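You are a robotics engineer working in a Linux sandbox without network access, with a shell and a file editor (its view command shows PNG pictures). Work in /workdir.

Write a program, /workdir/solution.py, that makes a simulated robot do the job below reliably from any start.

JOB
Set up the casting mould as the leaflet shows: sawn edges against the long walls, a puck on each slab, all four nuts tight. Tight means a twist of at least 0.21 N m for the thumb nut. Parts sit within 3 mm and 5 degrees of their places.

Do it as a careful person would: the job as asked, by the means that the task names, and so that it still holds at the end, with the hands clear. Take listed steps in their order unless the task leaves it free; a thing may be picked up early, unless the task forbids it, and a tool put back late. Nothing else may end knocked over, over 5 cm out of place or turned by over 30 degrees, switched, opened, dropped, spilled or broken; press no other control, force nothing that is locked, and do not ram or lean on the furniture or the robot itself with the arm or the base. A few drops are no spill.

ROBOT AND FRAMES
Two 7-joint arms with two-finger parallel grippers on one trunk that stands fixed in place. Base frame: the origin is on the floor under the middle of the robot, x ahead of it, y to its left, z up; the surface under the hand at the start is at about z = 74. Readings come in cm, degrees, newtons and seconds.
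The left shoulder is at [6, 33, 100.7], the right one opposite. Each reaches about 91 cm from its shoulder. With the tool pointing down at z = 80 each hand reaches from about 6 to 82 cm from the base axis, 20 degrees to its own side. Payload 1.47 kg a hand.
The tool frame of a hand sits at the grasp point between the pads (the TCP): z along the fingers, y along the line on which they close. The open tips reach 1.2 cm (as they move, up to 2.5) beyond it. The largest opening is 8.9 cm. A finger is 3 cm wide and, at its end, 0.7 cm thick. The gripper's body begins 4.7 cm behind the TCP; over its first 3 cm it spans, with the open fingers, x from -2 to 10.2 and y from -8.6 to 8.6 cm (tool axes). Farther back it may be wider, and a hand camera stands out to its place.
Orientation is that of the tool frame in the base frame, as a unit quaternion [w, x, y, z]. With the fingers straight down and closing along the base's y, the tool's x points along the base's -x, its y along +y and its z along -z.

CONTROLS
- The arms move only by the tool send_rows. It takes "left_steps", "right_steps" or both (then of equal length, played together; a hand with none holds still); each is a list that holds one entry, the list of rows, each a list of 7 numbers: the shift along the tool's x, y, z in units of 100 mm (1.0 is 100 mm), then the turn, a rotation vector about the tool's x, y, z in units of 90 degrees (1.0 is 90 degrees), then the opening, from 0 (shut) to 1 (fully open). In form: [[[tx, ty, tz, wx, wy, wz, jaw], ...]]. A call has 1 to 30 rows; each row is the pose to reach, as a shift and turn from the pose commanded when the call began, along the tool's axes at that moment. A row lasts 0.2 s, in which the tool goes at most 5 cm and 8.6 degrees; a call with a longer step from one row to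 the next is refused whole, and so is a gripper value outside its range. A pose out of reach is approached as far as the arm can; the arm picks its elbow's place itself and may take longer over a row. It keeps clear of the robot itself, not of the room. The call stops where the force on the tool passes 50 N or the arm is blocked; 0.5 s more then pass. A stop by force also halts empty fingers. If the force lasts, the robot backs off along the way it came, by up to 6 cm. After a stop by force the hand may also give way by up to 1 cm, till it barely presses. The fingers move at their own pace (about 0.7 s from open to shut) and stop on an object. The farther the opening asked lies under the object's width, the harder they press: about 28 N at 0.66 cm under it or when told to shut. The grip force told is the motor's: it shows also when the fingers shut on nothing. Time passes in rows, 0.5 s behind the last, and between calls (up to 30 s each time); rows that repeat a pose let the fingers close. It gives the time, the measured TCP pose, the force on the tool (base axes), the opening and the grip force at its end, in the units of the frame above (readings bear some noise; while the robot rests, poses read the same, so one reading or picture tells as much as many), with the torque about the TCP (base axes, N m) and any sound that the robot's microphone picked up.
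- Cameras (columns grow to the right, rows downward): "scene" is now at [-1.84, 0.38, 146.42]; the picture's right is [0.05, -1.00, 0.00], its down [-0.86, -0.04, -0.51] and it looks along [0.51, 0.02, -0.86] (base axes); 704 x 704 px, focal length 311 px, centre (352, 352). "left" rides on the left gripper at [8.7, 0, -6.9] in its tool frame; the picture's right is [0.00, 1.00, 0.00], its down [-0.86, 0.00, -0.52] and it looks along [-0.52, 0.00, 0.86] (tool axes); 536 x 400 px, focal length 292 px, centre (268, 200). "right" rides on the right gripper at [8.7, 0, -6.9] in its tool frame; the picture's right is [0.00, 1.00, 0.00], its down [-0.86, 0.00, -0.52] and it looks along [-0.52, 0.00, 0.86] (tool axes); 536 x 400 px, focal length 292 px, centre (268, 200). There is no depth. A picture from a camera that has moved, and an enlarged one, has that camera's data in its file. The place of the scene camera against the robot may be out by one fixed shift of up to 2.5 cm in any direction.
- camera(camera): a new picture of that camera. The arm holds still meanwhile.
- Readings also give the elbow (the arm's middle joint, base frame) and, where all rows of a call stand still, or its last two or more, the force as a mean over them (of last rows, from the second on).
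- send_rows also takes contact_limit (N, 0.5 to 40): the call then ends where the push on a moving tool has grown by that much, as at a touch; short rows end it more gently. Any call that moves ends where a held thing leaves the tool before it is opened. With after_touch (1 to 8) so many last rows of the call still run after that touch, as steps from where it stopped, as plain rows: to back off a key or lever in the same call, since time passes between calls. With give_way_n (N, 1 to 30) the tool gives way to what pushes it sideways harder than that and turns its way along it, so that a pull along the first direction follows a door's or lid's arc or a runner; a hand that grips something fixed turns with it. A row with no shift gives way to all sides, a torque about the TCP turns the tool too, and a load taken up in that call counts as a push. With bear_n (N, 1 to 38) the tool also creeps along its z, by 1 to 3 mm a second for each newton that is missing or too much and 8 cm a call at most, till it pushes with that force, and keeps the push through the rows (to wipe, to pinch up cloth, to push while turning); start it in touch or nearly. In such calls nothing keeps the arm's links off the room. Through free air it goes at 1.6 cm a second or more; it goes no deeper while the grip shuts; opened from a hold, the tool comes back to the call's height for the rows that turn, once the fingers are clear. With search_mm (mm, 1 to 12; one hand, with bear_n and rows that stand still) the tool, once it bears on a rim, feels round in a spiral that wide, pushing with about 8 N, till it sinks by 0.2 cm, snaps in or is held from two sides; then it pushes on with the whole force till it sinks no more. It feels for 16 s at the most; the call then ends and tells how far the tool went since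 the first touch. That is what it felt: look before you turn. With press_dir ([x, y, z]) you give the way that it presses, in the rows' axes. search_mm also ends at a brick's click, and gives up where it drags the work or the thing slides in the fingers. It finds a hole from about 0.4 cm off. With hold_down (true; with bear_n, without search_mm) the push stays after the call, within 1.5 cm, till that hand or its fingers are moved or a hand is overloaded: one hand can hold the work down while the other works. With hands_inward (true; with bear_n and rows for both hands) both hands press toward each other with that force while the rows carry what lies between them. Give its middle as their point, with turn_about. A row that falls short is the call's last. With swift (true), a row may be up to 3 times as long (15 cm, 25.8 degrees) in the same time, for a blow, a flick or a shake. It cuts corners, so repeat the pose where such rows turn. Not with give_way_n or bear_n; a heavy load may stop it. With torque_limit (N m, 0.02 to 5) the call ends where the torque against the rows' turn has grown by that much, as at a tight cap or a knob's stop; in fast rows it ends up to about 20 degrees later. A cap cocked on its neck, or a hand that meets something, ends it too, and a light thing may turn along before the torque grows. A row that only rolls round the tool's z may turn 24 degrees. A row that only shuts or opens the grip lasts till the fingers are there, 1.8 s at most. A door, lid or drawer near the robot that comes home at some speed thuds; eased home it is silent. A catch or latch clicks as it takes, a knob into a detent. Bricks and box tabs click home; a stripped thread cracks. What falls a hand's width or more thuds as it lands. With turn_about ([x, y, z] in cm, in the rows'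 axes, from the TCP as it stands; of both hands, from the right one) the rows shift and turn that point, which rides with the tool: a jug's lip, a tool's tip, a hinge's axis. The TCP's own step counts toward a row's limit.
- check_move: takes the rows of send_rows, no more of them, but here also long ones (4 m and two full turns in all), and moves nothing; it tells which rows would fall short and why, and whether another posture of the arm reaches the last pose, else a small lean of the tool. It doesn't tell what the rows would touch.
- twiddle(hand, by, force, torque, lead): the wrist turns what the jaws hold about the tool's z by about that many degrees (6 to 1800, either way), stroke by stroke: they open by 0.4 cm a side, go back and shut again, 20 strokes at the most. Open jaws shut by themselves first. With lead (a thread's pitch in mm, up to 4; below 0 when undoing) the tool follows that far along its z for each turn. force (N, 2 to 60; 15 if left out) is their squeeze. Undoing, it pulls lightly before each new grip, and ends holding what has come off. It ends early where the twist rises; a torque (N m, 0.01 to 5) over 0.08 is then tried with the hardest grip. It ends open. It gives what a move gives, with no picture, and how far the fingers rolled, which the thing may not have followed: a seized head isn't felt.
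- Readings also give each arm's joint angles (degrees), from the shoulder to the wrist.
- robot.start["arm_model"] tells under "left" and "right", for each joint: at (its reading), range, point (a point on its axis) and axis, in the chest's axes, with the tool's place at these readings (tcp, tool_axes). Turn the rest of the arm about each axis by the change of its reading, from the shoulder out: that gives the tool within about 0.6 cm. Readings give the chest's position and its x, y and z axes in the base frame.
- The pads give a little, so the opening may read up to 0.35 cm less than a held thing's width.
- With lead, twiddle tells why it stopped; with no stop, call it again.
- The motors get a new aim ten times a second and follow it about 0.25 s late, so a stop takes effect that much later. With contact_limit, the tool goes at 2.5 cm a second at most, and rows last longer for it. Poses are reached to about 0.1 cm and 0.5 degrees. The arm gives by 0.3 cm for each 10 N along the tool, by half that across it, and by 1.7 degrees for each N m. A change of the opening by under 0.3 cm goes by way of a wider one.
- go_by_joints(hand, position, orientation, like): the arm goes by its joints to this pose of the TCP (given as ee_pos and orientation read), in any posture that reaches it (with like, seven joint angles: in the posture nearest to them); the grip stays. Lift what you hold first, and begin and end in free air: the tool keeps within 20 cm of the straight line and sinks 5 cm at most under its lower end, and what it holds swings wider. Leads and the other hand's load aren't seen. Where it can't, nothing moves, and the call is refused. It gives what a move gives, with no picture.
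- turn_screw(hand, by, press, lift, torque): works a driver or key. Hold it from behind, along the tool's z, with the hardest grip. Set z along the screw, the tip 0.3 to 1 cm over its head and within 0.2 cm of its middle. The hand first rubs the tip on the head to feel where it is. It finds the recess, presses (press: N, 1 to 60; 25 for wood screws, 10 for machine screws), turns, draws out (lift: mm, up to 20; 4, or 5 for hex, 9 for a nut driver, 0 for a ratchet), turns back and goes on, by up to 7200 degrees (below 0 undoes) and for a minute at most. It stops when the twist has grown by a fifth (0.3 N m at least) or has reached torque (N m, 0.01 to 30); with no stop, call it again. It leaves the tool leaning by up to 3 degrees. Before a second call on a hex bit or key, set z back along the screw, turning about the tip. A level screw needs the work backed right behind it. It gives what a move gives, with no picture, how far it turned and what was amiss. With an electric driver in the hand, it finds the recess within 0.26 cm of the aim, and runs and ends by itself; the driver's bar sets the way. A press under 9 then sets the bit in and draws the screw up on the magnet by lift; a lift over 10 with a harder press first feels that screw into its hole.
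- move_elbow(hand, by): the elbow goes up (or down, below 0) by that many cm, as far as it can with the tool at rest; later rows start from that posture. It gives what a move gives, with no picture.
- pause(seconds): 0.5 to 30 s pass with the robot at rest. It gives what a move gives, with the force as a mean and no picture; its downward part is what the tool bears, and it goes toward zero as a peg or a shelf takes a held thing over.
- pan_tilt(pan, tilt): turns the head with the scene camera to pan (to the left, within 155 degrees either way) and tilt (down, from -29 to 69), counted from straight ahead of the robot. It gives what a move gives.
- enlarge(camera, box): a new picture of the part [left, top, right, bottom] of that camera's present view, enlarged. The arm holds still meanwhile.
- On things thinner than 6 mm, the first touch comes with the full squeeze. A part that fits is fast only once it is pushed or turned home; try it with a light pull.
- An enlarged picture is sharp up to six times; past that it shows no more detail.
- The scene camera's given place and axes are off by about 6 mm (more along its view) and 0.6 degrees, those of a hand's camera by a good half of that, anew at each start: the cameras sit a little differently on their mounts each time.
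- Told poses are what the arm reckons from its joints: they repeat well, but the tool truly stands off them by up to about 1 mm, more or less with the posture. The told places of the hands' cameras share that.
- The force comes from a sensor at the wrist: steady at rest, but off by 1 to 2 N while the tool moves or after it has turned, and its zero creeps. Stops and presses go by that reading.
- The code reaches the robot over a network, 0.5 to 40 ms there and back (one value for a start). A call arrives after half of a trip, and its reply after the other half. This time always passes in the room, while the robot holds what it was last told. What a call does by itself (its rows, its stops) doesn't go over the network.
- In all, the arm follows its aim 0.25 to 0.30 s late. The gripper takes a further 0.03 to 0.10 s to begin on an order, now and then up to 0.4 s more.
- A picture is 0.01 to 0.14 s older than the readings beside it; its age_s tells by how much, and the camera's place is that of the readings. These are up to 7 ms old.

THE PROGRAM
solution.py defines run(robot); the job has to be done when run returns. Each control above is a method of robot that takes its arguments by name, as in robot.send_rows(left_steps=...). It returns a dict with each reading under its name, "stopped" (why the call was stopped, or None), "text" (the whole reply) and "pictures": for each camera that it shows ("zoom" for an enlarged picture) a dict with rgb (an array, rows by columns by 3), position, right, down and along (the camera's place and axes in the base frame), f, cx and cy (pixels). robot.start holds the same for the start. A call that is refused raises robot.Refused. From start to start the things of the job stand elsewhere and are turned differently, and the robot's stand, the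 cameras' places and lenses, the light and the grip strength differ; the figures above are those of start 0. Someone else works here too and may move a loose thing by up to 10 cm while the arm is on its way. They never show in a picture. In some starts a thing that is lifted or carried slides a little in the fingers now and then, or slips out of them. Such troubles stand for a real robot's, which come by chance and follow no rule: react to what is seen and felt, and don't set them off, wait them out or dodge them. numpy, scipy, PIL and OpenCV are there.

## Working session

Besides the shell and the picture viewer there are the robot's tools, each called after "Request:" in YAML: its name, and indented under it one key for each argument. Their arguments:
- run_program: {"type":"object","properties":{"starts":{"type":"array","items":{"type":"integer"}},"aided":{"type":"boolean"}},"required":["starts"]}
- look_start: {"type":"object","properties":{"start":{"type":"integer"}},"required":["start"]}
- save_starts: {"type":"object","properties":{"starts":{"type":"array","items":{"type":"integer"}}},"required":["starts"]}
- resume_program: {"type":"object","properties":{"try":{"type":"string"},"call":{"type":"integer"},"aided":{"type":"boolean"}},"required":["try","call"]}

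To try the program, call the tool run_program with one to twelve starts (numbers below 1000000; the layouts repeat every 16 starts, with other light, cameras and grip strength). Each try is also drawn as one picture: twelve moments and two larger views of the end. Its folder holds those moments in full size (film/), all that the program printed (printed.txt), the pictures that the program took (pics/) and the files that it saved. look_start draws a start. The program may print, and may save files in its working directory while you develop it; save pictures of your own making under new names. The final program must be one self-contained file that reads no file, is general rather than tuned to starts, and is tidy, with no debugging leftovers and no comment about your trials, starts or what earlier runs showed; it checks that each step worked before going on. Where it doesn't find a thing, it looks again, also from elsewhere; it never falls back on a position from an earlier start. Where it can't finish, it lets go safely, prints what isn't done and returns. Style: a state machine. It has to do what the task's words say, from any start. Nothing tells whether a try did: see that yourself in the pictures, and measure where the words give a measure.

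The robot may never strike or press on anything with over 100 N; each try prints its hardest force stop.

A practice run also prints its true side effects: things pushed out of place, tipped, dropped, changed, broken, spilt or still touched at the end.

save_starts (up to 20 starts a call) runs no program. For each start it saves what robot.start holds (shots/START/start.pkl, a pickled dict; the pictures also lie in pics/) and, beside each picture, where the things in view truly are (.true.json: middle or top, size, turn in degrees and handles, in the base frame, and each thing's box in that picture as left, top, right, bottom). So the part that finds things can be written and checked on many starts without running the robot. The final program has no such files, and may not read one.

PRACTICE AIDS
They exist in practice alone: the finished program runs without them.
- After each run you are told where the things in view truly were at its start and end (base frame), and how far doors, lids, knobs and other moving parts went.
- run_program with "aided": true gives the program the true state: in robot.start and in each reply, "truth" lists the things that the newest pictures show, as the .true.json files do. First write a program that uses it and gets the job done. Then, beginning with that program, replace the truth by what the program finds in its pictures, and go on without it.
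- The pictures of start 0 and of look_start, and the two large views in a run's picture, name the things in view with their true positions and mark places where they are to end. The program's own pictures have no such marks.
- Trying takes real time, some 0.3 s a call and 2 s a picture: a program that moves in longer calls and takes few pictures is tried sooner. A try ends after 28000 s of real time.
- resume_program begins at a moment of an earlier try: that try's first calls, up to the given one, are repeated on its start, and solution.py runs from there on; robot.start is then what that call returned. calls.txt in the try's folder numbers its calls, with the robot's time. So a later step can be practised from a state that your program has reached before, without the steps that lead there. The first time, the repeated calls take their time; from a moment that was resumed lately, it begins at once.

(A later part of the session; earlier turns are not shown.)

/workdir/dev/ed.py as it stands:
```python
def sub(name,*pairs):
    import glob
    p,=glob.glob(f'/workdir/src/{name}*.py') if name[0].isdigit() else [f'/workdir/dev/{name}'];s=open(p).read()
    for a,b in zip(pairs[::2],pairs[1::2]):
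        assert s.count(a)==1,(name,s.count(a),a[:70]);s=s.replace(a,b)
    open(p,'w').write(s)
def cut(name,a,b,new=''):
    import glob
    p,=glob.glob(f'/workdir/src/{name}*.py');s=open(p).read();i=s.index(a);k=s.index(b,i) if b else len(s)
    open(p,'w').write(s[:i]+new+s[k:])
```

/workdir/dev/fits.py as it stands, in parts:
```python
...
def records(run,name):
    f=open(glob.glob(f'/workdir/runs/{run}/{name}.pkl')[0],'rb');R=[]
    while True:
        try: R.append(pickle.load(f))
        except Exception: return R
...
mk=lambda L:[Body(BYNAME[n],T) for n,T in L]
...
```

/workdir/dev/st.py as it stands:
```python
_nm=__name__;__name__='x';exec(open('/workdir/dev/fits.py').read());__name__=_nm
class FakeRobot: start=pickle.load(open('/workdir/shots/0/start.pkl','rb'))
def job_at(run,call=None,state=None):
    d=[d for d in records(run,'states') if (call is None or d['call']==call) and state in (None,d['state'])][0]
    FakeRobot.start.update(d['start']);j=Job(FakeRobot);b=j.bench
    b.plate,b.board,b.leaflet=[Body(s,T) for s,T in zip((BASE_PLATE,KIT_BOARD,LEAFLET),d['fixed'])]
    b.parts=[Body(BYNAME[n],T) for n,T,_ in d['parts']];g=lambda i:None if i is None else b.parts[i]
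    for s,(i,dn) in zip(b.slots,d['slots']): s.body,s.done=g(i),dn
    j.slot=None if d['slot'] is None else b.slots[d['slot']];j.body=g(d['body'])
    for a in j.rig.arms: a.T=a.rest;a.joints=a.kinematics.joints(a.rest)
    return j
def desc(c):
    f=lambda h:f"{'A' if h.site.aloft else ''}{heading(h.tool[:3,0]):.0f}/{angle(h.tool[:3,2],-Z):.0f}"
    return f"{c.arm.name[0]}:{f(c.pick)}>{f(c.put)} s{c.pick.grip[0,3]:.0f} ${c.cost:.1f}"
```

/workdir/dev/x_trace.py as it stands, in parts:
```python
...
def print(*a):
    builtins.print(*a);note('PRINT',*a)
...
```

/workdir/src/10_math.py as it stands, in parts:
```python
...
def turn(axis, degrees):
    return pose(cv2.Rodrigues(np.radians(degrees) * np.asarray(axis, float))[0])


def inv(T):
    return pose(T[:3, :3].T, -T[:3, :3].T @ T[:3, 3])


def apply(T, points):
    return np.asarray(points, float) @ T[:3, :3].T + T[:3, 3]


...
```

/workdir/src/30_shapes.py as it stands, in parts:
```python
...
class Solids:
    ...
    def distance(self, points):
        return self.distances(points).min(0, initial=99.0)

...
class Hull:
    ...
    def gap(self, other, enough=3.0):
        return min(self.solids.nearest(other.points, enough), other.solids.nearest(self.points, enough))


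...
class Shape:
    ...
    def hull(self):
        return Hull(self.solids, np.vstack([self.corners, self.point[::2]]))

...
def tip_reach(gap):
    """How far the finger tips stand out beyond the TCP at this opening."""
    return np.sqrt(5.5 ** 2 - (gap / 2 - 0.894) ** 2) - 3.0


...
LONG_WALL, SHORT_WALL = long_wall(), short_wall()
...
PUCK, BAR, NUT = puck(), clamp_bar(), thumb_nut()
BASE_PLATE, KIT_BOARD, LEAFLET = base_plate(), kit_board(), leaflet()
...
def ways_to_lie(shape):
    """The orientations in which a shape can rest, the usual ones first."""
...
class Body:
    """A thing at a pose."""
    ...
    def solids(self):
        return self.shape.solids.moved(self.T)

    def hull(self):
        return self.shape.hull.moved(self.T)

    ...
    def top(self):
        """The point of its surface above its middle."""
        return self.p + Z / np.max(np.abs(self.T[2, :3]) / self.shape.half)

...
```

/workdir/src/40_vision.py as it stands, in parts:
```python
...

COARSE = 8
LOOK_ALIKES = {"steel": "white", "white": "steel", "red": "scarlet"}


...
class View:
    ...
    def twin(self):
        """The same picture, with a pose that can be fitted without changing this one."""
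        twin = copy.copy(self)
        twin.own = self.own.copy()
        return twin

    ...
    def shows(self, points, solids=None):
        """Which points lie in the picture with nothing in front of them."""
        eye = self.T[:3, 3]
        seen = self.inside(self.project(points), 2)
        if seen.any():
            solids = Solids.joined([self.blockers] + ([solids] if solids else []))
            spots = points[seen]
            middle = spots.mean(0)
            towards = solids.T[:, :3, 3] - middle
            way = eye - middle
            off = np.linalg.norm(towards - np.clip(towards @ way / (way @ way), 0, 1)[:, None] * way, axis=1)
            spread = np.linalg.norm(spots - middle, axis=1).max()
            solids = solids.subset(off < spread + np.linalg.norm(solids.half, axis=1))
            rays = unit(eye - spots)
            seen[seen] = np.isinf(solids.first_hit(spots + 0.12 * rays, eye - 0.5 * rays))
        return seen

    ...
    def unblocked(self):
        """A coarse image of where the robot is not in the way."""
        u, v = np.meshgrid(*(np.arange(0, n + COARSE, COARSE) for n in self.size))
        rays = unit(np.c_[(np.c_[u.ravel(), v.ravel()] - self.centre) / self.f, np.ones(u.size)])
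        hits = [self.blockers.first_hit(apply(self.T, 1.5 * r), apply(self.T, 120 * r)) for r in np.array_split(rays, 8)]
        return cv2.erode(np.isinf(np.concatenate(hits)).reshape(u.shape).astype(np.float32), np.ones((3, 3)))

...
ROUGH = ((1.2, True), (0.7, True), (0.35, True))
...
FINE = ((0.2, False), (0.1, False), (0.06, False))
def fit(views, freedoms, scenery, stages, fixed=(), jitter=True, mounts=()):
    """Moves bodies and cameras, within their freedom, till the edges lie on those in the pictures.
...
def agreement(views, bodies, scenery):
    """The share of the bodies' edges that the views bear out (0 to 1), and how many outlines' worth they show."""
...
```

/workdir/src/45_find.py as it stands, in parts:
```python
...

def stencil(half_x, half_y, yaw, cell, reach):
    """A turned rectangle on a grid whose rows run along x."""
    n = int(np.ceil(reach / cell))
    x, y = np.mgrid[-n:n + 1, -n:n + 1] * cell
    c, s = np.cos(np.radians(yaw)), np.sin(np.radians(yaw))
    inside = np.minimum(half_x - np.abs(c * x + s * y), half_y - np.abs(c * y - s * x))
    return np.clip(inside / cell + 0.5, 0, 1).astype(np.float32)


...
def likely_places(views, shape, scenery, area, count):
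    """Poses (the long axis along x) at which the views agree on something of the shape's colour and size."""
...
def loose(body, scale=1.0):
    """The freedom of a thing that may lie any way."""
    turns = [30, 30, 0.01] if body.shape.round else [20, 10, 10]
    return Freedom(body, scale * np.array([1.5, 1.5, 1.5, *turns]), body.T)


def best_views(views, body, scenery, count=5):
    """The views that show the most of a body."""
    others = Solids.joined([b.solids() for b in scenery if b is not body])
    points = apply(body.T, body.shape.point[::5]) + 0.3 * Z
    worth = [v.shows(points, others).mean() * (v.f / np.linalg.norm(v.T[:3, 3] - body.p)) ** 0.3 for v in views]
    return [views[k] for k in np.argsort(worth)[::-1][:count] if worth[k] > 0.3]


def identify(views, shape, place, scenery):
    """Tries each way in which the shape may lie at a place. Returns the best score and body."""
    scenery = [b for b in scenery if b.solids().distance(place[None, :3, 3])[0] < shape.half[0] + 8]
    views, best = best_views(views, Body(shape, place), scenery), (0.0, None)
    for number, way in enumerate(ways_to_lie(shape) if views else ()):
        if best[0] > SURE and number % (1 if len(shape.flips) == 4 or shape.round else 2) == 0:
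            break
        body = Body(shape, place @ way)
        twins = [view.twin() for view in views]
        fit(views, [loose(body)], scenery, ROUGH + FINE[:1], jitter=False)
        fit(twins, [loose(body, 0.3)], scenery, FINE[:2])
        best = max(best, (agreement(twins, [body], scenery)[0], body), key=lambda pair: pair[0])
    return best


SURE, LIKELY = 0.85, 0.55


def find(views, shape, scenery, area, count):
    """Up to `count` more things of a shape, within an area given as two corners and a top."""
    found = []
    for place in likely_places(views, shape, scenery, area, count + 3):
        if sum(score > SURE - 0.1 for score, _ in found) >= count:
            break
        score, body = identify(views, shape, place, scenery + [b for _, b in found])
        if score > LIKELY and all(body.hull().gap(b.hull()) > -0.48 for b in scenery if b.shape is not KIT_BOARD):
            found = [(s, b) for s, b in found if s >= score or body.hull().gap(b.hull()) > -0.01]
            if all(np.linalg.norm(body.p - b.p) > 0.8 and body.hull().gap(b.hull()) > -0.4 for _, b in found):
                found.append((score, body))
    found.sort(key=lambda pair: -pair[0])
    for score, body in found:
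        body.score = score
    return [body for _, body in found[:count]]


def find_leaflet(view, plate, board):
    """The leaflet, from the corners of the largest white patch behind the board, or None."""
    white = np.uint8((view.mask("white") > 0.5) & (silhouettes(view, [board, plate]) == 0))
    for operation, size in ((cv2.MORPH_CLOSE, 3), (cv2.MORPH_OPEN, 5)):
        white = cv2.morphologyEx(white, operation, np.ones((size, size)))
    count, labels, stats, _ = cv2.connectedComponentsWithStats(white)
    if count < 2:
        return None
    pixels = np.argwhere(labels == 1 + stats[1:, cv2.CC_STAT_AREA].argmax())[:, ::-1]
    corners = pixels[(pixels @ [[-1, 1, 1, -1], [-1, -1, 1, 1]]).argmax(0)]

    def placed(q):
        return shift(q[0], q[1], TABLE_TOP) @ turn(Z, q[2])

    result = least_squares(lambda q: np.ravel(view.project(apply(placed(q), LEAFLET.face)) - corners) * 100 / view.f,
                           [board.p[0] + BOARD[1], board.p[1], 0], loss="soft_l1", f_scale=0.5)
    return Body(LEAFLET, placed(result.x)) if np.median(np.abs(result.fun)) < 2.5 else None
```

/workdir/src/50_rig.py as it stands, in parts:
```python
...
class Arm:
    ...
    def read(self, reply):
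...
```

```bash
cd /workdir && cat src/60_plan.py | sed -n '/^class Site/,$p'; sed -n '1,120p' src/62_choose.py
```

```text
class Site:
    """Poses at which a part lies or may be put, and how well each hand can hold it there.

    `origin` is the pose that the poses were derived from, `spins` how many steps the hand has to turn the part on,
    and `ceiling` the level that both finger tips have to get under.
    """

    def __init__(self, shape, poses, obstacles, entry=1.0, costs=0.0, margins=(1.0, 0.6, 0.35), aloft=False):
        self.shape, self.grips, self.poses = shape, grips_for(shape), np.reshape(poses, (-1, 4, 4))
        self.obstacles, self.entry, self.margins, self.aloft = obstacles, entry, margins, aloft
        self.costs, self.origin, self.spins, self.ceiling = np.broadcast_to(costs, len(self.poses)), None, 1, np.inf
        for name in ("strains", "surroundings", "opening", "hold"):
            setattr(self, name, functools.lru_cache(None)(getattr(self, name)))

    def strains(self, arm):
        """Cost by pose, flip and grip, as far as the arm's reach goes."""
        tools = self.poses[:, None, None] @ (self.grips.flips[:, None] @ self.grips.T)
        x_rise, y_rise, z_rise, level = np.moveaxis(tools[..., 2, :], -1, 0)
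        upper_tip = level + tip_reach(self.grips.width) * z_rise + self.grips.width / 2 * np.abs(y_rise) - np.abs(x_rise)
        usable = (z_rise < (0.1 if self.aloft else -0.35)) & (upper_tip < self.ceiling)
        usable &= self.aloft | (np.abs(y_rise) < (0.15 if self.shape.round else 0.8))
        strains = np.full(usable.shape, np.inf)
        strains[usable] = np.concatenate([arm.kinematics.strain(raised(some, self.entry / 2))
                                          for some in np.array_split(tools[usable], 1 + usable.sum() // 2000)])
        return np.max([np.roll(strains, k, 1) for k in range(self.spins)], 0) + self.costs[:, None, None]

    def surroundings(self, index):
        return self.obstacles.near(self.poses[index, :3, 3], self.shape.half[0] + 22)

    def opening(self, index, flip, grip):
        """How wide the hand can be opened there and what the lack of room costs, or None."""
        T, width = self.poses[index] @ self.grips.flips[flip] @ self.grips.T[grip], self.grips.width[grip]
        around = self.surroundings(index)
        if gripper(width).moved(T).gap(around, 0.2) < LEAST_GAP:
            return None
        for rank, margin in enumerate(self.margins):
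            hand = gripper(width + 2 * margin + 0.2)
            if all(hand.moved(backed(T, d)).gap(around, 0.2) > LEAST_GAP for d in (0, 1.5, 4, STANDOFF)):
                level = unit(T[:3, 0] * [1, 1, 0])
                tight = any(hand.moved(shift(d * level) @ T).gap(around, 0.2) < LEAST_GAP for d in (0.4, -0.4))
                cramped = Hull(HAND_BODY).moved(T).gap(around, 0.6) < 0.5
                return min(width + 2 * margin, FULL_GAP), 0.35 * rank ** 2 + 1.5 * tight + 1.5 * cramped
        return None

    def make_hold(self, arm, index, flip, grip):
        rooms = [self.opening(index, (flip - k) % len(self.grips.flips), grip) for k in range(self.spins)]
        if not all(rooms):
            return None
        opening, cost = min(rooms)
        return Hold(arm, self, self.poses[index], self.grips.flips[flip], self.grips.T[grip], self.grips.width[grip],
                    opening, cost + self.strains(arm)[index, flip, grip], grip)

    def hold(self, arm, grip, index=None):
        """The best hold with this grip, at one pose or at any, or None."""
        strains, best = self.strains(arm)[:, :, grip], None
        for i, flip in ranked(strains if index is None else strains[[index]]):
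            i = i if index is None else index
            if best and best.cost <= strains[i, flip] + 0.05:
                break
            hold = self.make_hold(arm, i, flip, grip)
            best = hold if hold and (not best or hold.cost < best.cost) else best
        return best

    def hold_costs(self, arm):
        holds = [self.hold(arm, grip) for grip in range(len(self.grips.T))]
        return np.array([hold.cost if hold else np.inf for hold in holds]) + self.grips.cost


def ranked(costs):
    """The indices of the finite costs, the least first."""
    order = np.argsort(costs, axis=None)[:np.isfinite(costs).sum()]
    return zip(*(axis.tolist() for axis in np.unravel_index(order, costs.shape)))


@dataclasses.dataclass
class Carry:
    """One hand takes the part from one hold to the next."""
    pick: Hold
    put: Hold
    cost: float

    arm = property(lambda self: self.pick.arm)


def carries(arms, source, target, source_index=None, target_index=None, most=6):
    """The best ways to take the part from one site to another in one grip."""
    grips, found = source.grips, []
    bounds = np.array([grips.cost + sum((site.strains(arm).min(0, initial=np.inf) if i is None else site.strains(arm)[i]).min(0)
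                                        for site, i in ((source, source_index), (target, target_index)))
                       for arm in arms])
    for k, grip in ranked(bounds):
        if len(found) >= most and bounds[k, grip] > found[0].cost:
            break
        pick = source.hold(arms[k], grip, source_index)
        put = pick and target.hold(arms[k], grip, target_index)
        if put:
            found = sorted(found + [Carry(pick, put, pick.cost + put.cost + grips.cost[grip])], key=lambda c: c.cost)
    return found[:most]


def by_way_of(arms, source, stage, target, most=4):
    """Pairs of carries that set the part down on the way, to grip it anew."""
    if not len(stage.poses):
        return []
    bounds = sum(np.min([(stage.strains(arm).min(1) + site.hold_costs(arm)).min(1) for arm in arms], 0)
                 for site in (source, target))
    found = []
    for (index,) in itertools.islice(ranked(bounds), 60):
        if len(found) >= most and bounds[index] > total_cost(found[0]) - 0.3:
            break
        plan = carries(arms, source, stage, None, index, 1) + carries(arms, stage, target, index, None, 1)
        if len(plan) == 2:
            found = sorted(found + [plan], key=total_cost)
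    return found[:most]


def hand_to_hand(arms, source, air, target, most=4):
    """Pairs of carries between which the part goes from one hand to the other."""
    grips, found = source.grips, []
    takes = grips.flips[:, None] @ grips.T
    for giver, taker in (arms, arms[::-1]):
        give_costs, take_costs = source.hold_costs(giver), target.hold_costs(taker)
        if not (np.isfinite(give_costs).any() and np.isfinite(take_costs).any()):
            continue
        bounds = np.full((len(grips.T), *takes.shape[:2]), np.inf)
        for (first,) in ranked(give_costs):
            strain = (air.strains(giver)[:, 0, first, None, None] + air.strains(taker)).min(0)
            spaced = np.abs(takes[..., 0, 3] - grips.T[first, 0, 3]) > 2 * PAD_HALF_WIDTH + 0.7
            bounds[first][spaced] = (give_costs[first] + take_costs + strain)[spaced]
        count = 0
        for first, flip, second in ranked(bounds):
            if count >= most:
                break
            hands = (grips.T[first], grips.width[first]), (takes[flip, second], grips.width[second])
            if not all(gripper(w + 2).moved(backed(T, d)).gap(gripper(v).moved(U), 1) > 0.6
                       for (T, w), (U, v) in (hands, hands[::-1]) for d in (0, 2, STANDOFF)):
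                continue
            strains = air.strains(giver)[:, 0, first] + air.strains(taker)[:, flip, second]
            for (index,) in itertools.islice(ranked(strains), 25):
                give, take = air.make_hold(giver, index, 0, first), air.make_hold(taker, index, flip, second)
                if give and take and leaves_room(giver, giver.kinematics.joints(give.tool), take):
                    found.append([Carry(source.hold(giver, first), give, give_costs[first] + give.cost),
                                  Carry(take, target.hold(taker, second), take_costs[second] + take.cost)])
                    count += 1
                    break
    return sorted(found, key=total_cost)


def leaves_room(arm, joints, hold):
    """Whether an arm in this posture lets the other one come to its hold."""
    links, other = arm.kinematics.balls(joints), hold.arm.kinematics
    return all(gap_between_balls(links, other.balls(other.joints(backed(hold.tool, d)))) > 4 for d in (0, STANDOFF))


def total_cost(plan):
    return sum(carry.cost for carry in plan) + 2.5 * (len(plan) - 1)
HOVER = 0.7


def hover_over(hold):
    return hold.tool if hold.site.aloft else raised(hold.tool, hold.site.entry + HOVER)


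class Planner:
    def __init__(self, rig, bench):
        self.rig, self.bench = rig, bench

    def can_reach(self, arm, *poses):
        """A test of whether the arm, at the first of the poses, can go through the others and draw back."""
        path = [T for A, B in zip(poses, poses[1:] + (backed(poses[-1], STANDOFF),)) for T in line(A, B)]
        return lambda joints: arm.after(joints, path) is not None

    def can_put(self, hold):
        return self.can_reach(hold.arm, hover_over(hold), hold.tool)

    def can_carry(self, carry):
        """A test of whether the arm, standing off from the part, can get through the whole carry."""
        arm, pick, put = carry.arm, carry.pick, carry.put
        lifted = pick.tool if pick.site.aloft else raised(pick.tool, 1.5)
        load = Hull.joined([gripper(pick.width), pick.site.shape.hull.moved(inv(pick.grip))])

        def test(joints):
            joints = arm.after(joints, line(backed(pick.tool, STANDOFF), pick.tool) + [lifted])
            return joints is not None and self.rig.route(arm, joints, lifted, hover_over(put), load, pick.site.obstacles,
                                                         self.can_put(put), self.rig.other(arm).rest_joints) is not None
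        return test

    def first_workable(self, options):
        for body, plan in sorted(options, key=lambda option: total_cost(option[1])):
            if all(self.rig.posture_for(c.arm, backed(c.pick.tool, STANDOFF), c.pick.site.obstacles, self.can_carry(c))
                   is not None for c in plan):
                return body, plan
        return None

    def plan(self, slot):
        """A loose part for the slot, the carries that bring it there or nearer (or None), and the site that is aimed at."""
        arms, bench = self.rig.arms, self.bench
        parts = bench.loose_parts(slot.shape)
        sources = {body: bench.site_of(body) for body in [b for b in parts if bench.is_over_plate(b.p)] or parts}
        if not sources:
            raise Trouble(f"no {slot.shape.name} is to be seen")
        targets = [bench.site_in(slot)] + ([bench.site_before(slot)] if slot is bench.slots[0] else [])
        for target in targets:
            options = [(body, [carry]) for body, source in sources.items() for carry in carries(arms, source, target)]
            choice = self.first_workable([option for option in options if total_cost(option[1]) < EASY])
            if choice:
                return *choice, target
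        for body, source in sources.items():
            if on_its_side(body) and not slot.shape.round:
                options += [(body, plan) for plan in hand_to_hand(arms, source, bench.air_for(body), target)]
            else:
                options += [(body, plan) for plan in by_way_of(arms, source, bench.stage_for(body), target)]
        choice = self.first_workable([option for option in options if total_cost(option[1]) < AWKWARD])
        for body, source in sources.items():
            for plans in () if choice else self.first_steps(body, source):
                choice = self.first_workable([(body, plan) for plan in plans])
                if choice:
                    break
        return *(choice or self.first_workable(options) or (next(iter(sources)), None)), target

    def first_steps(self, body, source):
        """Lists of plans that only bring a part to lie better than it does."""
        arms, bench = self.rig.arms, self.bench
        if body.shape.round:
            for tilt in (15, 30, 90) if body.shape is PUCK else (0, 12, 65):
                yield [[carry] for carry in carries(arms, source, bench.stage_for(body, [turn(Y, tilt)]))]
            return
        if on_its_side(body):
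            yield hand_to_hand(arms, source, bench.air_for(body), bench.stage_for(body))
        flat = pose(levelled(body.T)[:3, :3])
        stage = bench.stage_for(body, [turn(Z, -heading(flat[:3, 0])) @ flat])
        yield [[carry] for carry in carries(arms, bench.site_of(body, range(-24, 25, 8)), stage)]

    def press(self, body, way):
        """An arm and a pose of its shut fingers on top of a part from which they can slide it that way, or None."""
        arms, obstacles, hand = self.rig.arms, self.bench.obstacles(body), gripper(0)
        around, top = obstacles.near(body.p, 30), body.top()
        tips, poses, costs = list(itertools.product((1.3, -1.3), (0.6, -0.6), [tip_reach(0)])), [], []
        for facing, lean, tilt in itertools.product(range(0, 360, 30), (0, 15, 30, 45), range(-30, 31, 10)):
            T = tool_pose((0, 0, 0), facing, lean) @ turn(X, tilt)
            corners = apply(T, tips)
            poses.append(shift(top - 0.4 * unit(way) - corners[corners[:, 2] < corners[:, 2].min() + 0.05].mean(0)) @ T)
            costs.append((lean / 30) ** 2 + (tilt / 20) ** 2)
        poses = np.array(poses)
        strains = [np.maximum(arm.kinematics.strain(poses), arm.kinematics.strain(shift(way) @ poses))
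                   + [apart(arm.T, T)[0] / 40 + apart(arm.T, T)[1] / 180 for T in poses] for arm in arms]
        for k, index in ranked(np.array(strains) + costs):
            path = raised(poses[index], 2.5), poses[index], shift(way) @ poses[index], shift(way + 2.5 * Z) @ poses[index]
            if (all(hand.moved(T).gap(around) > 0.3 for T in (*path, between(*path[1:3], 0.5)))
                    and self.rig.posture_for(arms[k], path[0], obstacles, self.can_reach(arms[k], *path)) is not None):
                return arms[k], path
        return None

    def drag_free(self, body):
        """An arm and the way of its fingers that slides a part to where it can be gripped."""
        around, ways = self.bench.obstacles(body).near(body.p, body.shape.half[0] + 30), []
        for direction, distance in itertools.product(range(0, 360, 30), (2.5, 4.5, 7)):
            way = apply(turn(Z, direction), distance * X)
            if (self.bench.straying(body.p + way) < self.bench.straying(body.p) + 0.1
                    and all(body.hull().moved(shift(s * way + 0.3 * Z)).gap(around) > 0.1 for s in (0.25, 0.5, 0.75, 1))):
                site = Site(body.shape, shift(0.8 * way) @ body.T, around)
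                ways.append((min(site.hold_costs(arm).min() for arm in self.rig.arms) + 0.1 * distance, way))
        for cost, way in sorted(ways, key=lambda pair: pair[0]):
            press = np.isfinite(cost) and self.press(body, way)
            if press:
                return press
        raise Trouble(f"there is no way to take hold of the {body.shape.name}")

    def drag_home(self, slot):
        """An arm and the way of its fingers that slides a slab against its wall."""
        home = self.bench.aim_for(slot) @ shift(0, -0.22, 0)
        press = self.press(slot.body, (home[:3, 3] - slot.body.p) * [1, 1, 0])
        if not press:
            raise Trouble(f"no hand can push the {slot.name} home")
        return press
```

```bash
cd /workdir && W=300 dev/tr 017_start41 574 604 q | grep "> l" | sed -E 's/ p \[.* q / /; s/stopped.*//; s/^#[0-9]* [0-9]*s > l//' | tr '\n' ' '; echo; W=300 dev/tr 017_start39 409 416 q | grep "> l" | sed -E 's/ p \[.* q / /; s/stopped.*//'; W=100 dev/tr 017_start44 407 407 | head -2; cat src/20_kin.py; sed -n '1,/^class Site/p' src/60_plan.py
```

```text
 30r [49 80 -61 43 32 41 43]  1r [49 80 -61 43 32 41 43]  10r L5 [53 77 -60 54 34 35 39]   11r L3 [53 77 -60 54 34 34 39]   1r L15 [53 77 -60 54 34 35 39]  6r [48 80 -60 41 31 42 43]  10r L5 [52 77 -59 54 33 35 39]  15r L3 [52 77 -59 54 33 35 39]   1r L15 [52 77 -59 54 33 35 39]  4r L5 [53 76 -58 55 33 34 38]   15r L3 [53 76 -58 55 33 34 38]   1r L15 [53 76 -58 55 33 34 38]  4r L5 [53 77 -59 54 32 35 39]  16r L3 [53 77 -59 54 32 35 39]   1r L15 [53 76 -59 54 32 35 39]  4r L5 [52 76 -58 54 32 35 39]   17r L3 [52 76 -58 54 32 35 39]   1r L15 [52 76 -58 54 32 35 39]  4r L5 [53 76 -59 54 32 35 39]  18r L3 [53 76 -58 55 32 34 38]   1r L15 [53 76 -59 54 32 35 39]  6r [47 80 -60 40 30 41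 44]  8r L5 [52 76 -57 53 32 34 38]  16r L3 [52 76 -57 53 32 34 38]   1r L15 [52 76 -58 53 32 34 39]  4r L5 [51 76 -58 53 31 35 38]  16r L3 [51 77 -58 52 31 34 38]   1r L15 [51 76 -58 52 31 35 38] 
#410 824s > l go_by_joints {'hand': 'left'} [-20 50 27 79 51 111 -36]
#411 826s > l 11r [-11 77 26 50 47 111 -34]
#414 828s > l 7r [-10 70 26 62 47 106 -38]
#415 831s > l 12r L4.0 [-10 66 26 70 48 101 -40]
#416 833s > l 2r [-10 67 26 69 48 102 -40]
#407 764s REFUSED go_by_joints was refused: it found no way there; nothing moved
#407 764s PRINT Trouble: no free way for the left hand

# ---------------------------------------------------------------------------
# Arm kinematics
# ---------------------------------------------------------------------------

UPPER_ARM = np.array([5.25, 0.0, 29.3])
FOREARM = np.array([-7.75, 0.0, 34.25])
WRIST_TO_TCP = np.array([-7.6, 0.0, 24.68])
LINK_BEFORE = np.array([0 * X, 0 * X, 0 * X, UPPER_ARM, FOREARM, 0 * X, WRIST_TO_TCP])
HALF_TURN = np.diag([-1.0, -1.0, 1.0])
STRAIGHT_ELBOW = 22.9
NECK, NECK_CLEARANCE = np.array([-3.0, 0.0]), 16.0


def about(axis, radians):
    """Stack of rotation matrices about the coordinate axis with that index."""
    i, j = (axis + 1) % 3, (axis + 2) % 3
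    R = np.zeros(np.shape(radians) + (3, 3))
    R[..., axis, axis] = 1
    R[..., i, i] = R[..., j, j] = np.cos(radians)
    R[..., j, i] = np.sin(radians)
    R[..., i, j] = -R[..., j, i]
    return R


class Kinematics:
    SWIVELS = np.radians([-25, -10, 5, 20, 35, 50, 65, 80])

    def __init__(self, model, chest):
        self.shoulder = np.array(chest) + model["point"][0]
        self.side = np.sign(self.shoulder[1])
        self.sense = np.sign(model["axis"][0][2])
        self.low, self.high = np.array(model["range"]).T

    def forward(self, joints):
        """A point on each joint's axis, these axes, and the tool's pose."""
        q = np.radians(joints)
        rolls, bends = about(2, self.sense * q), about(1, q)
        R, p, points, axes = np.eye(3), self.shoulder, np.zeros((7, 3)), np.zeros((7, 3))
        for k in range(7):
            p = p + R @ LINK_BEFORE[k]
            points[k], axes[k] = p, R[:, 1] if k % 2 else self.sense * R[:, 2]
            R = R @ (bends[k] if k % 2 else rolls[k])
        return points, axes, pose(R @ HALF_TURN, p)

    def follow(self, joints, path):
        """The joint angles with which the arm takes the poses one by one, as far as it gets."""
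        q, passed = np.array(joints, float), []
        for goal in path:
            before = q
            for _ in range(6):
                points, axes, T = self.forward(q)
                miss = np.r_[(goal[:3, 3] - T[:3, 3]) / 50, cv2.Rodrigues(goal[:3, :3] @ T[:3, :3].T)[0][:, 0]]
                if np.abs(miss).max() < 1e-3:
                    break
                J = np.c_[np.cross(axes, T[:3, 3] - points) / 50, axes]
                q = q + np.degrees(J @ np.linalg.solve(J.T @ J + 1e-4 * np.eye(6), miss))
            worse = self.room(q) < min(4, self.room(before)) or q[3] < min(STRAIGHT_ELBOW + 14, before[3])
            worse |= np.linalg.norm(points[3, :2] - NECK) < NECK_CLEARANCE - 1
            if worse or np.abs(miss).max() > 2e-3 or np.abs(q - before).max() > 40:
                break
            passed.append(q)
        return np.array(passed).reshape(-1, 7)

    def room(self, joints):
        """Degrees left to the nearest joint limit."""
        return np.minimum(joints - self.low, self.high - joints).min(-1)

    def links(self, joints):
        """Both ends and the radius of each link down to the gripper."""
        points, _, T = self.forward(joints)
        elbow, wrist, top, flange = *points[3:5], *apply(T, [[0, 0, -25], [0, 0, -15]])
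        return [(self.shoulder, elbow, 7.0), (elbow, wrist, 7.0), (wrist, top, 5.5), (top, flange, 4.5)]

    def balls(self, joints):
        """Middles and radii of balls that cover the links."""
        return np.vstack([np.c_[np.linspace(a, b, 7), np.full(7, r)] for a, b, r in self.links(joints)])

    def postures(self, tools):
        """Joint angles (poses x swivels x 7) that reach the poses, and their strain (inf: no way)."""
        tools = np.asarray(tools).reshape(-1, 1, 4, 4)
        z = tools[..., :3, 2]
        top = tools[..., :3, 3] - WRIST_TO_TCP[2] * z - self.shoulder
        a, b = np.linalg.norm(UPPER_ARM), np.linalg.norm(FOREARM)
        bend_a, bend_b = np.arcsin(UPPER_ARM[0] / a), -np.arcsin(FOREARM[0] / b)
        swivel = self.SWIVELS[None, :, None]
        fore = unit(top) + 0 * swivel
        for _ in range(9):
            offset = unit(fore - z * np.sum(fore * z, -1, keepdims=True))
            wrist = top + WRIST_TO_TCP[0] * offset
            span = np.linalg.norm(wrist, axis=-1, keepdims=True)
            line = wrist / span
            left = unit(np.cross(Z, line))
            out = np.cos(swivel) * np.cross(line, left) + np.sin(swivel) * self.side * left
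            at_wrist = np.arccos(np.clip((b * b + span ** 2 - a * a) / (2 * b * span), -1, 1)) + bend_b
            fore = np.cos(at_wrist) * line - np.sin(at_wrist) * out
        settled = np.sum(offset * unit(fore - z * np.sum(fore * z, -1, keepdims=True)), -1) > 0.9995
        at_shoulder = np.arccos(np.clip((a * a + span ** 2 - b * b) / (2 * a * span), -1, 1)) + bend_a
        upper = np.cos(at_shoulder) * line + np.sin(at_shoulder) * out
        hinge = np.cross(out, line)
        R3 = np.stack([np.cross(hinge, upper), hinge, upper], -1)
        R4 = np.stack([np.cross(hinge, fore), hinge, fore], -1)
        q1, q2, q3 = self.euler(R3)
        q5, q6, q7 = self.euler(np.swapaxes(R4, -1, -2) @ tools[..., :3, :3] @ HALF_TURN)
        behind = np.abs(q1) + np.abs(q3) > 200
        q1, q3 = (np.where(behind, q - 180 * np.sign(q), q) for q in (q1, q3))
        q = np.stack([q1, np.where(behind, -q2, q2), q3, np.degrees(at_shoulder + at_wrist)[..., 0], q5, q6, q7], -1)
        room = np.minimum(q - self.low, self.high - q).min(-1)
        slack = a + b - span[..., 0]
        settled &= np.linalg.norm((self.shoulder + R3 @ UPPER_ARM)[..., :2] - NECK, axis=-1) > NECK_CLEARANCE
        strain = (0.6 * (self.SWIVELS - 0.4) ** 2 + np.clip(1 - room / 35, 0, 1) ** 2 * 3
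                  + np.clip(1 - slack / 5, 0, 1) ** 2 * 4 + np.clip(1 - q6 / 40, 0, 1) ** 2 * 4
                  + (q5 / 120) ** 4)
        return q, np.where(settled & (room > 6) & (slack > 0.6) & (q6 > 12) & (span[..., 0] > 20), strain, np.inf)

    def euler(self, R):
        return (self.sense * np.degrees(np.arctan2(R[..., 1, 2], R[..., 0, 2])),
                np.degrees(np.arccos(np.clip(R[..., 2, 2], -1, 1))),
                self.sense * np.degrees(np.arctan2(R[..., 2, 1], -R[..., 2, 0])))

    def strain(self, tools):
        return self.postures(tools)[1].min(-1)

    def joints(self, tool):
        q, strain = self.postures(tool)
        return q[0, strain[0].argmin()]


def gap_between_balls(a, b):
    return (np.linalg.norm(a[:, None, :3] - b[None, :, :3], axis=2) - a[:, None, 3] - b[None, :, 3]).min()

# ---------------------------------------------------------------------------
# Planning how a part gets from where it lies to its place
# ---------------------------------------------------------------------------

STANDOFF = 7.0
LEAST_GAP = 0.1
EASY, AWKWARD = 3.5, 7.0
SPIN_STEP = 15


def grip_pose(width, lean, along, height):
    """The tool pose, facing +x, that has the finger tips at `along` and their lowest corner at `height`."""
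    T, tip = tool_pose((0, 0, 0), 0, lean), tip_reach(width)
    touch, corner = apply(T, [(-np.sin(np.radians(lean)), 0, tip), (-np.sign(lean) * PAD_HALF_WIDTH, 0, tip)])
    return shift(along - touch[0], 0, height - corner[2]) @ T


def round_grips(shape):
    radius, top = shape.half[0], shape.half[2]
    barrel = np.linspace(KNOB_FOOT if shape is NUT else -top, top, 20)[:, None] * Z
    for lean, along, floor in itertools.product((-30, -15, 0, 15, 30, 38, 45, 52, 60), (0, 0.4, -0.4, 0.8, -0.8),
                                                (0.3, -0.3)):
        T = grip_pose(2 * radius, lean, along, floor - top)
        x, _, z = apply(inv(T), barrel).T
        cover = np.mean((np.abs(x) < PAD_HALF_WIDTH - 0.2) & (z < tip_reach(2 * radius) - 0.1))
        if cover > 0.35 and (lean in (-30, -15, 45, 60) or (along, floor) == (0, 0.3)):
            yield T, 2 * radius, 3 * (1 - cover) ** 2 + abs(along) + ((lean - 15) / 40) ** 2
    for lean in (75, 90, 105):
        yield backed(tool_pose(barrel.mean(0), 0, lean), tip_reach(2 * radius) - 0.55), 2 * radius, 1.5


def long_grips(shape):
    length, slab = shape.half[0], shape in SLABS
    places = (0.5, -3.9, 3.0) if slab else np.array([0, 0.18, -0.18, 0.36, -0.36, 0.6, -0.6]) * length
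    heft = {LONG_WALL: 0.09, BAR: 0.12, SHORT_WALL: 0.05}.get(shape, 0.2)
    taken = []
    for up, ahead in itertools.product((Z, -Z, Y, -Y), (X, -X)):
        frame = pose(np.column_stack([ahead, np.cross(up, ahead), up]))
        if any(np.allclose(flip @ frame, other, atol=1e-6) for flip in shape.flips for other in taken):
            continue
        taken.append(frame)
        height, width = 2 * abs(up @ shape.half), 2 * abs(frame[:3, 1] @ shape.half)
        depths = (2.3, 1.3) if shape is SHORT_WALL else (2.3,)
        floors = height - np.array(depths) if height > 3 else [0.25, 0.75 if slab else height / 2]
        for lean, along, floor in itertools.product((0, 15, 28, 40, 50), places, floors):
            span, middle = width, 0
            if slab and up[2]:
                edge = np.interp(along + np.linspace(-1.2, 1.2, 7), np.linspace(-length, length, len(LIVE_EDGE)), LIVE_EDGE)
                span, middle = edge.max() + shape.half[1], (edge.max() - shape.half[1]) / 2
            T = shift(along, middle, 0) @ frame @ grip_pose(span, lean, 0, floor - height / 2)
            if Hull(HAND_BODY).moved(T).gap(shape.hull) > 0.4:
                yield T, span, heft * along ** 2 + (lean / 45) ** 2 / (height - floor) + 0.5 / (height - floor)


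class Grips:
    """The ways to hold a shape (tool poses in its frame), and the turns that leave it the same."""

    def __init__(self, shape):
        self.T, self.width, self.cost = map(np.array, zip(*(round_grips if shape.round else long_grips)(shape)))
        spins = range(0, 360, SPIN_STEP if shape.round else 360)
        self.flips = np.array([flip @ turn(Z, spin) for flip in shape.flips for spin in spins])


grips_for = functools.lru_cache(None)(Grips)


@dataclasses.dataclass
class Hold:
    """A hand on a part at a site."""
    arm: Arm
    site: object
    part: np.ndarray
    flip: np.ndarray
    grip: np.ndarray
    width: float
    opening: float
    cost: float
    grip_number: int

    pose = property(lambda self: self.part @ self.flip)
    tool = property(lambda self: self.pose @ self.grip)

    def distrust(self):
        """Makes this grip a little less likely to be chosen again."""
        self.site.grips.cost[self.grip_number] += 0.4


class Site:
```

```bash
cd /workdir && export OMP_NUM_THREADS=1 OPENBLAS_NUM_THREADS=1; C=2 S=1.25 python3 dev/fits.py 017_start41 118,147; cat > dev/t48.py <<'E'
exec(open('/workdir/dev/st.py').read())
F=records('017_start41','fits');D=records('017_start41','views')
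for r in F:
    if r['views'][0] in (116,117,118,119) and len(r['bodies'])==1:
        T=r['bodies'][0][1];t=D[r['views'][0]]['tools']['left'][0];print(r['views'],T[:3,3],T[:3,2],(inv(t)@T)[:3,3],t[:3,3],t[:3,2])
    elif r['views'][0] in (117,118,119): 
        B=mk(r['bodies']);print(apply(B[0].T,(7.4,6.25,5.5)),[b.p for b in B if b.shape is BAR])
print(NUT.half,tip_reach(3.15))
E
python3 dev/t48.py
```

```text
[116] [55.126 16.868 76.497] [-0. -0.  1.] [-0.602 -0.095  9.311] [59.44 21.29 83.49] [-0.503 -0.5   -0.705]
[83.456  3.367 82.598] [array([76.145, -9.192, 81.096]), array([76.112,  3.362, 81.097])]
[117] [83.973  0.924 85.003] [-0.006 -0.001  1.   ] [-0.488  0.021  2.144] [82.83  0.64 86.86] [ 0.686  0.183 -0.704]
[83.5    3.369 82.599] [array([76.212, -9.242, 81.096]), array([76.179,  3.367, 81.097])]
[118] [84.075  0.981 84.876] [ 0.    -0.003  1.   ] [-0.49   0.011  2.127] [82.96  0.69 86.73] [ 0.681  0.183 -0.709]
[83.91   3.14  82.599] [array([76.467, -9.362, 81.096]), array([76.528,  3.249, 81.097])]
[119] [84.429  1.219 84.691] [-0.002 -0.003  1.   ] [-0.505  0.023  2.31 ] [83.19  0.9  86.68] [ 0.683  0.188 -0.706]
[1.58 1.58 1.1 ] 2.4576770699630073
```

View /workdir/m.png

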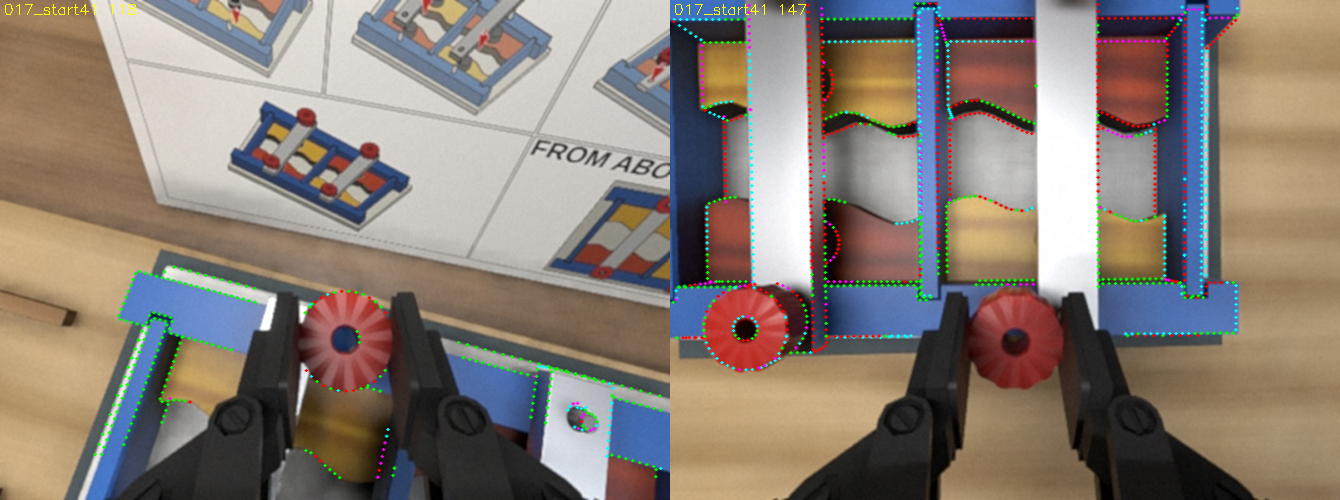

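```bash
cd /workdir && export OMP_NUM_THREADS=1 OPENBLAS_NUM_THREADS=1; cd dev && python3 - <<'E'
from ed import *
sub('40','COARSE = 8\n','COARSE = 8\nCAMERA_CASE = 2.0\n','eye - 0.5 * rays','eye - CAMERA_CASE * rays','apply(self.T, 1.5 * r)','apply(self.T, CAMERA_CASE * r)')
cut('45','def identify(','SURE, LIKELY =','''def identify(views, shape, place, scenery):
    """Tries each way in which the shape may lie at a place. Returns the body that fits best."""
    scenery = [b for b in scenery if b.solids().distance(place[None, :3, 3])[0] < shape.half[0] + 8]
    best = Body(shape, place, 0.0)
    views = best_views(views, best, scenery)

    def better(T, stages):
        body, twins = Body(shape, T), [view.twin() for view in views]
        fit(views, [loose(body)], scenery, stages, jitter=False)
        fit(twins, [loose(body, 0.3)], scenery, FINE[:2])
        body.score = agreement(twins, [body], scenery)[0]
        return body if body.score > best.score else best

    for number, way in enumerate(ways_to_lie(shape) if views else ()):
        if best.score > SURE and number % (1 if len(shape.flips) == 4 or shape.round else 2) == 0:
            break
        best = better(place @ way, ROUGH + FINE[:1])
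    if shape is LONG_WALL and best.score > LIKELY:
        best = better(best.T @ turn(X, 180), FINE[:1])
    return best


''')
cut('45','def find(views','def find_leaflet','''def find(views, shape, scenery, area, count):
    """Up to `count` more things of a shape, within an area given as two corners and a top."""
    found = []
    for place in likely_places(views, shape, scenery, area, count + 3):
        if sum(b.score > SURE - 0.1 for b in found) >= count:
            break
        body = identify(views, shape, place, scenery + found)
        if body.score > LIKELY and all(body.hull().gap(b.hull()) > -0.48 for b in scenery if b.shape is not KIT_BOARD):
            found = [b for b in found if b.score >= body.score or body.hull().gap(b.hull()) > -0.01]
            if all(np.linalg.norm(body.p - b.p) > 0.8 and body.hull().gap(b.hull()) > -0.4 for b in found):
                found.append(body)
    return sorted(found, key=lambda b: -b.score)[:count]


''')
sub('45','SURE, LIKELY = 0.85, 0.55\n\n\n','','def stencil(','SURE, LIKELY = 0.85, 0.55\n\n\ndef stencil(')
E
cd ..; sed -n '/^class Body/,/^def /p' src/30_shapes.py; sed -n '/^class Hull/,/^def /p' src/30_shapes.py; grep -n "STATE survey" runs/017_start{34,37,43}/trace.txt | cut -c1-60
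```

```text
class Body:
    """A thing at a pose."""

    def __init__(self, shape, T):
        self.shape, self.T, self.score = shape, T, 1.0

    p = property(lambda self: self.T[:3, 3])

    def solids(self):
        return self.shape.solids.moved(self.T)

    def hull(self):
        return self.shape.hull.moved(self.T)

    def bottom(self):
        return apply(self.T, self.shape.corners)[:, 2].min()

    def top(self):
        """The point of its surface above its middle."""
        return self.p + Z / np.max(np.abs(self.T[2, :3]) / self.shape.half)

    def lengthwise(self):
        """Shifts along its length, which leave most of its outline as it is."""
        return [way * far * self.T[:3, 0] for far in np.arange(1.2, 0.72 * self.shape.half[0], 1.2) for way in (1, -1)]

    def moved_since(self, T):
        """How far any corner is from where it was at the pose T."""
        return np.linalg.norm(apply(self.T, self.shape.corners) - apply(T, self.shape.corners), axis=1).max()
class Hull:
    """Solids with points on their edges, to tell how near two things come."""

    def __init__(self, solids, points=None):
        self.solids, self.points = solids, solids.corners() if points is None else points

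    def moved(self, T):
        return Hull(self.solids.moved(T), apply(T, self.points))

    def near(self, point, reach):
        return Hull(self.solids.near(point, reach), self.points[np.linalg.norm(self.points - point, axis=1) < reach])

    @staticmethod
    def joined(hulls):
        return Hull(Solids.joined([h.solids for h in hulls]), np.vstack([np.zeros((0, 3))] + [h.points for h in hulls]))

    def gap(self, other, enough=3.0):
        return min(self.solids.nearest(other.points, enough), other.solids.nearest(self.points, enough))


def block(x0, x1, y0, y1, z0, z1):
runs/017_start34/trace.txt:8:#7 10s STATE survey  wall 14 cp
runs/017_start34/trace.txt:171:#113 216s STATE survey far lo
runs/017_start34/trace.txt:244:#158 290s STATE survey far lo
runs/017_start34/trace.txt:460:#299 554s STATE survey far lo
runs/017_start37/trace.txt:8:#7 10s STATE survey  wall 15 cp
runs/017_start37/trace.txt:175:#116 230s STATE survey far lo
runs/017_start37/trace.txt:249:#162 312s STATE survey far lo
runs/017_start37/trace.txt:376:#257 503s STATE survey far lo
runs/017_start43/trace.txt:8:#7 10s STATE survey  wall 15 cp
runs/017_start43/trace.txt:163:#109 209s STATE survey far lo
runs/017_start43/trace.txt:377:#251 483s STATE survey far lo
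runs/017_start43/trace.txt:452:#299 557s STATE survey far lo
```

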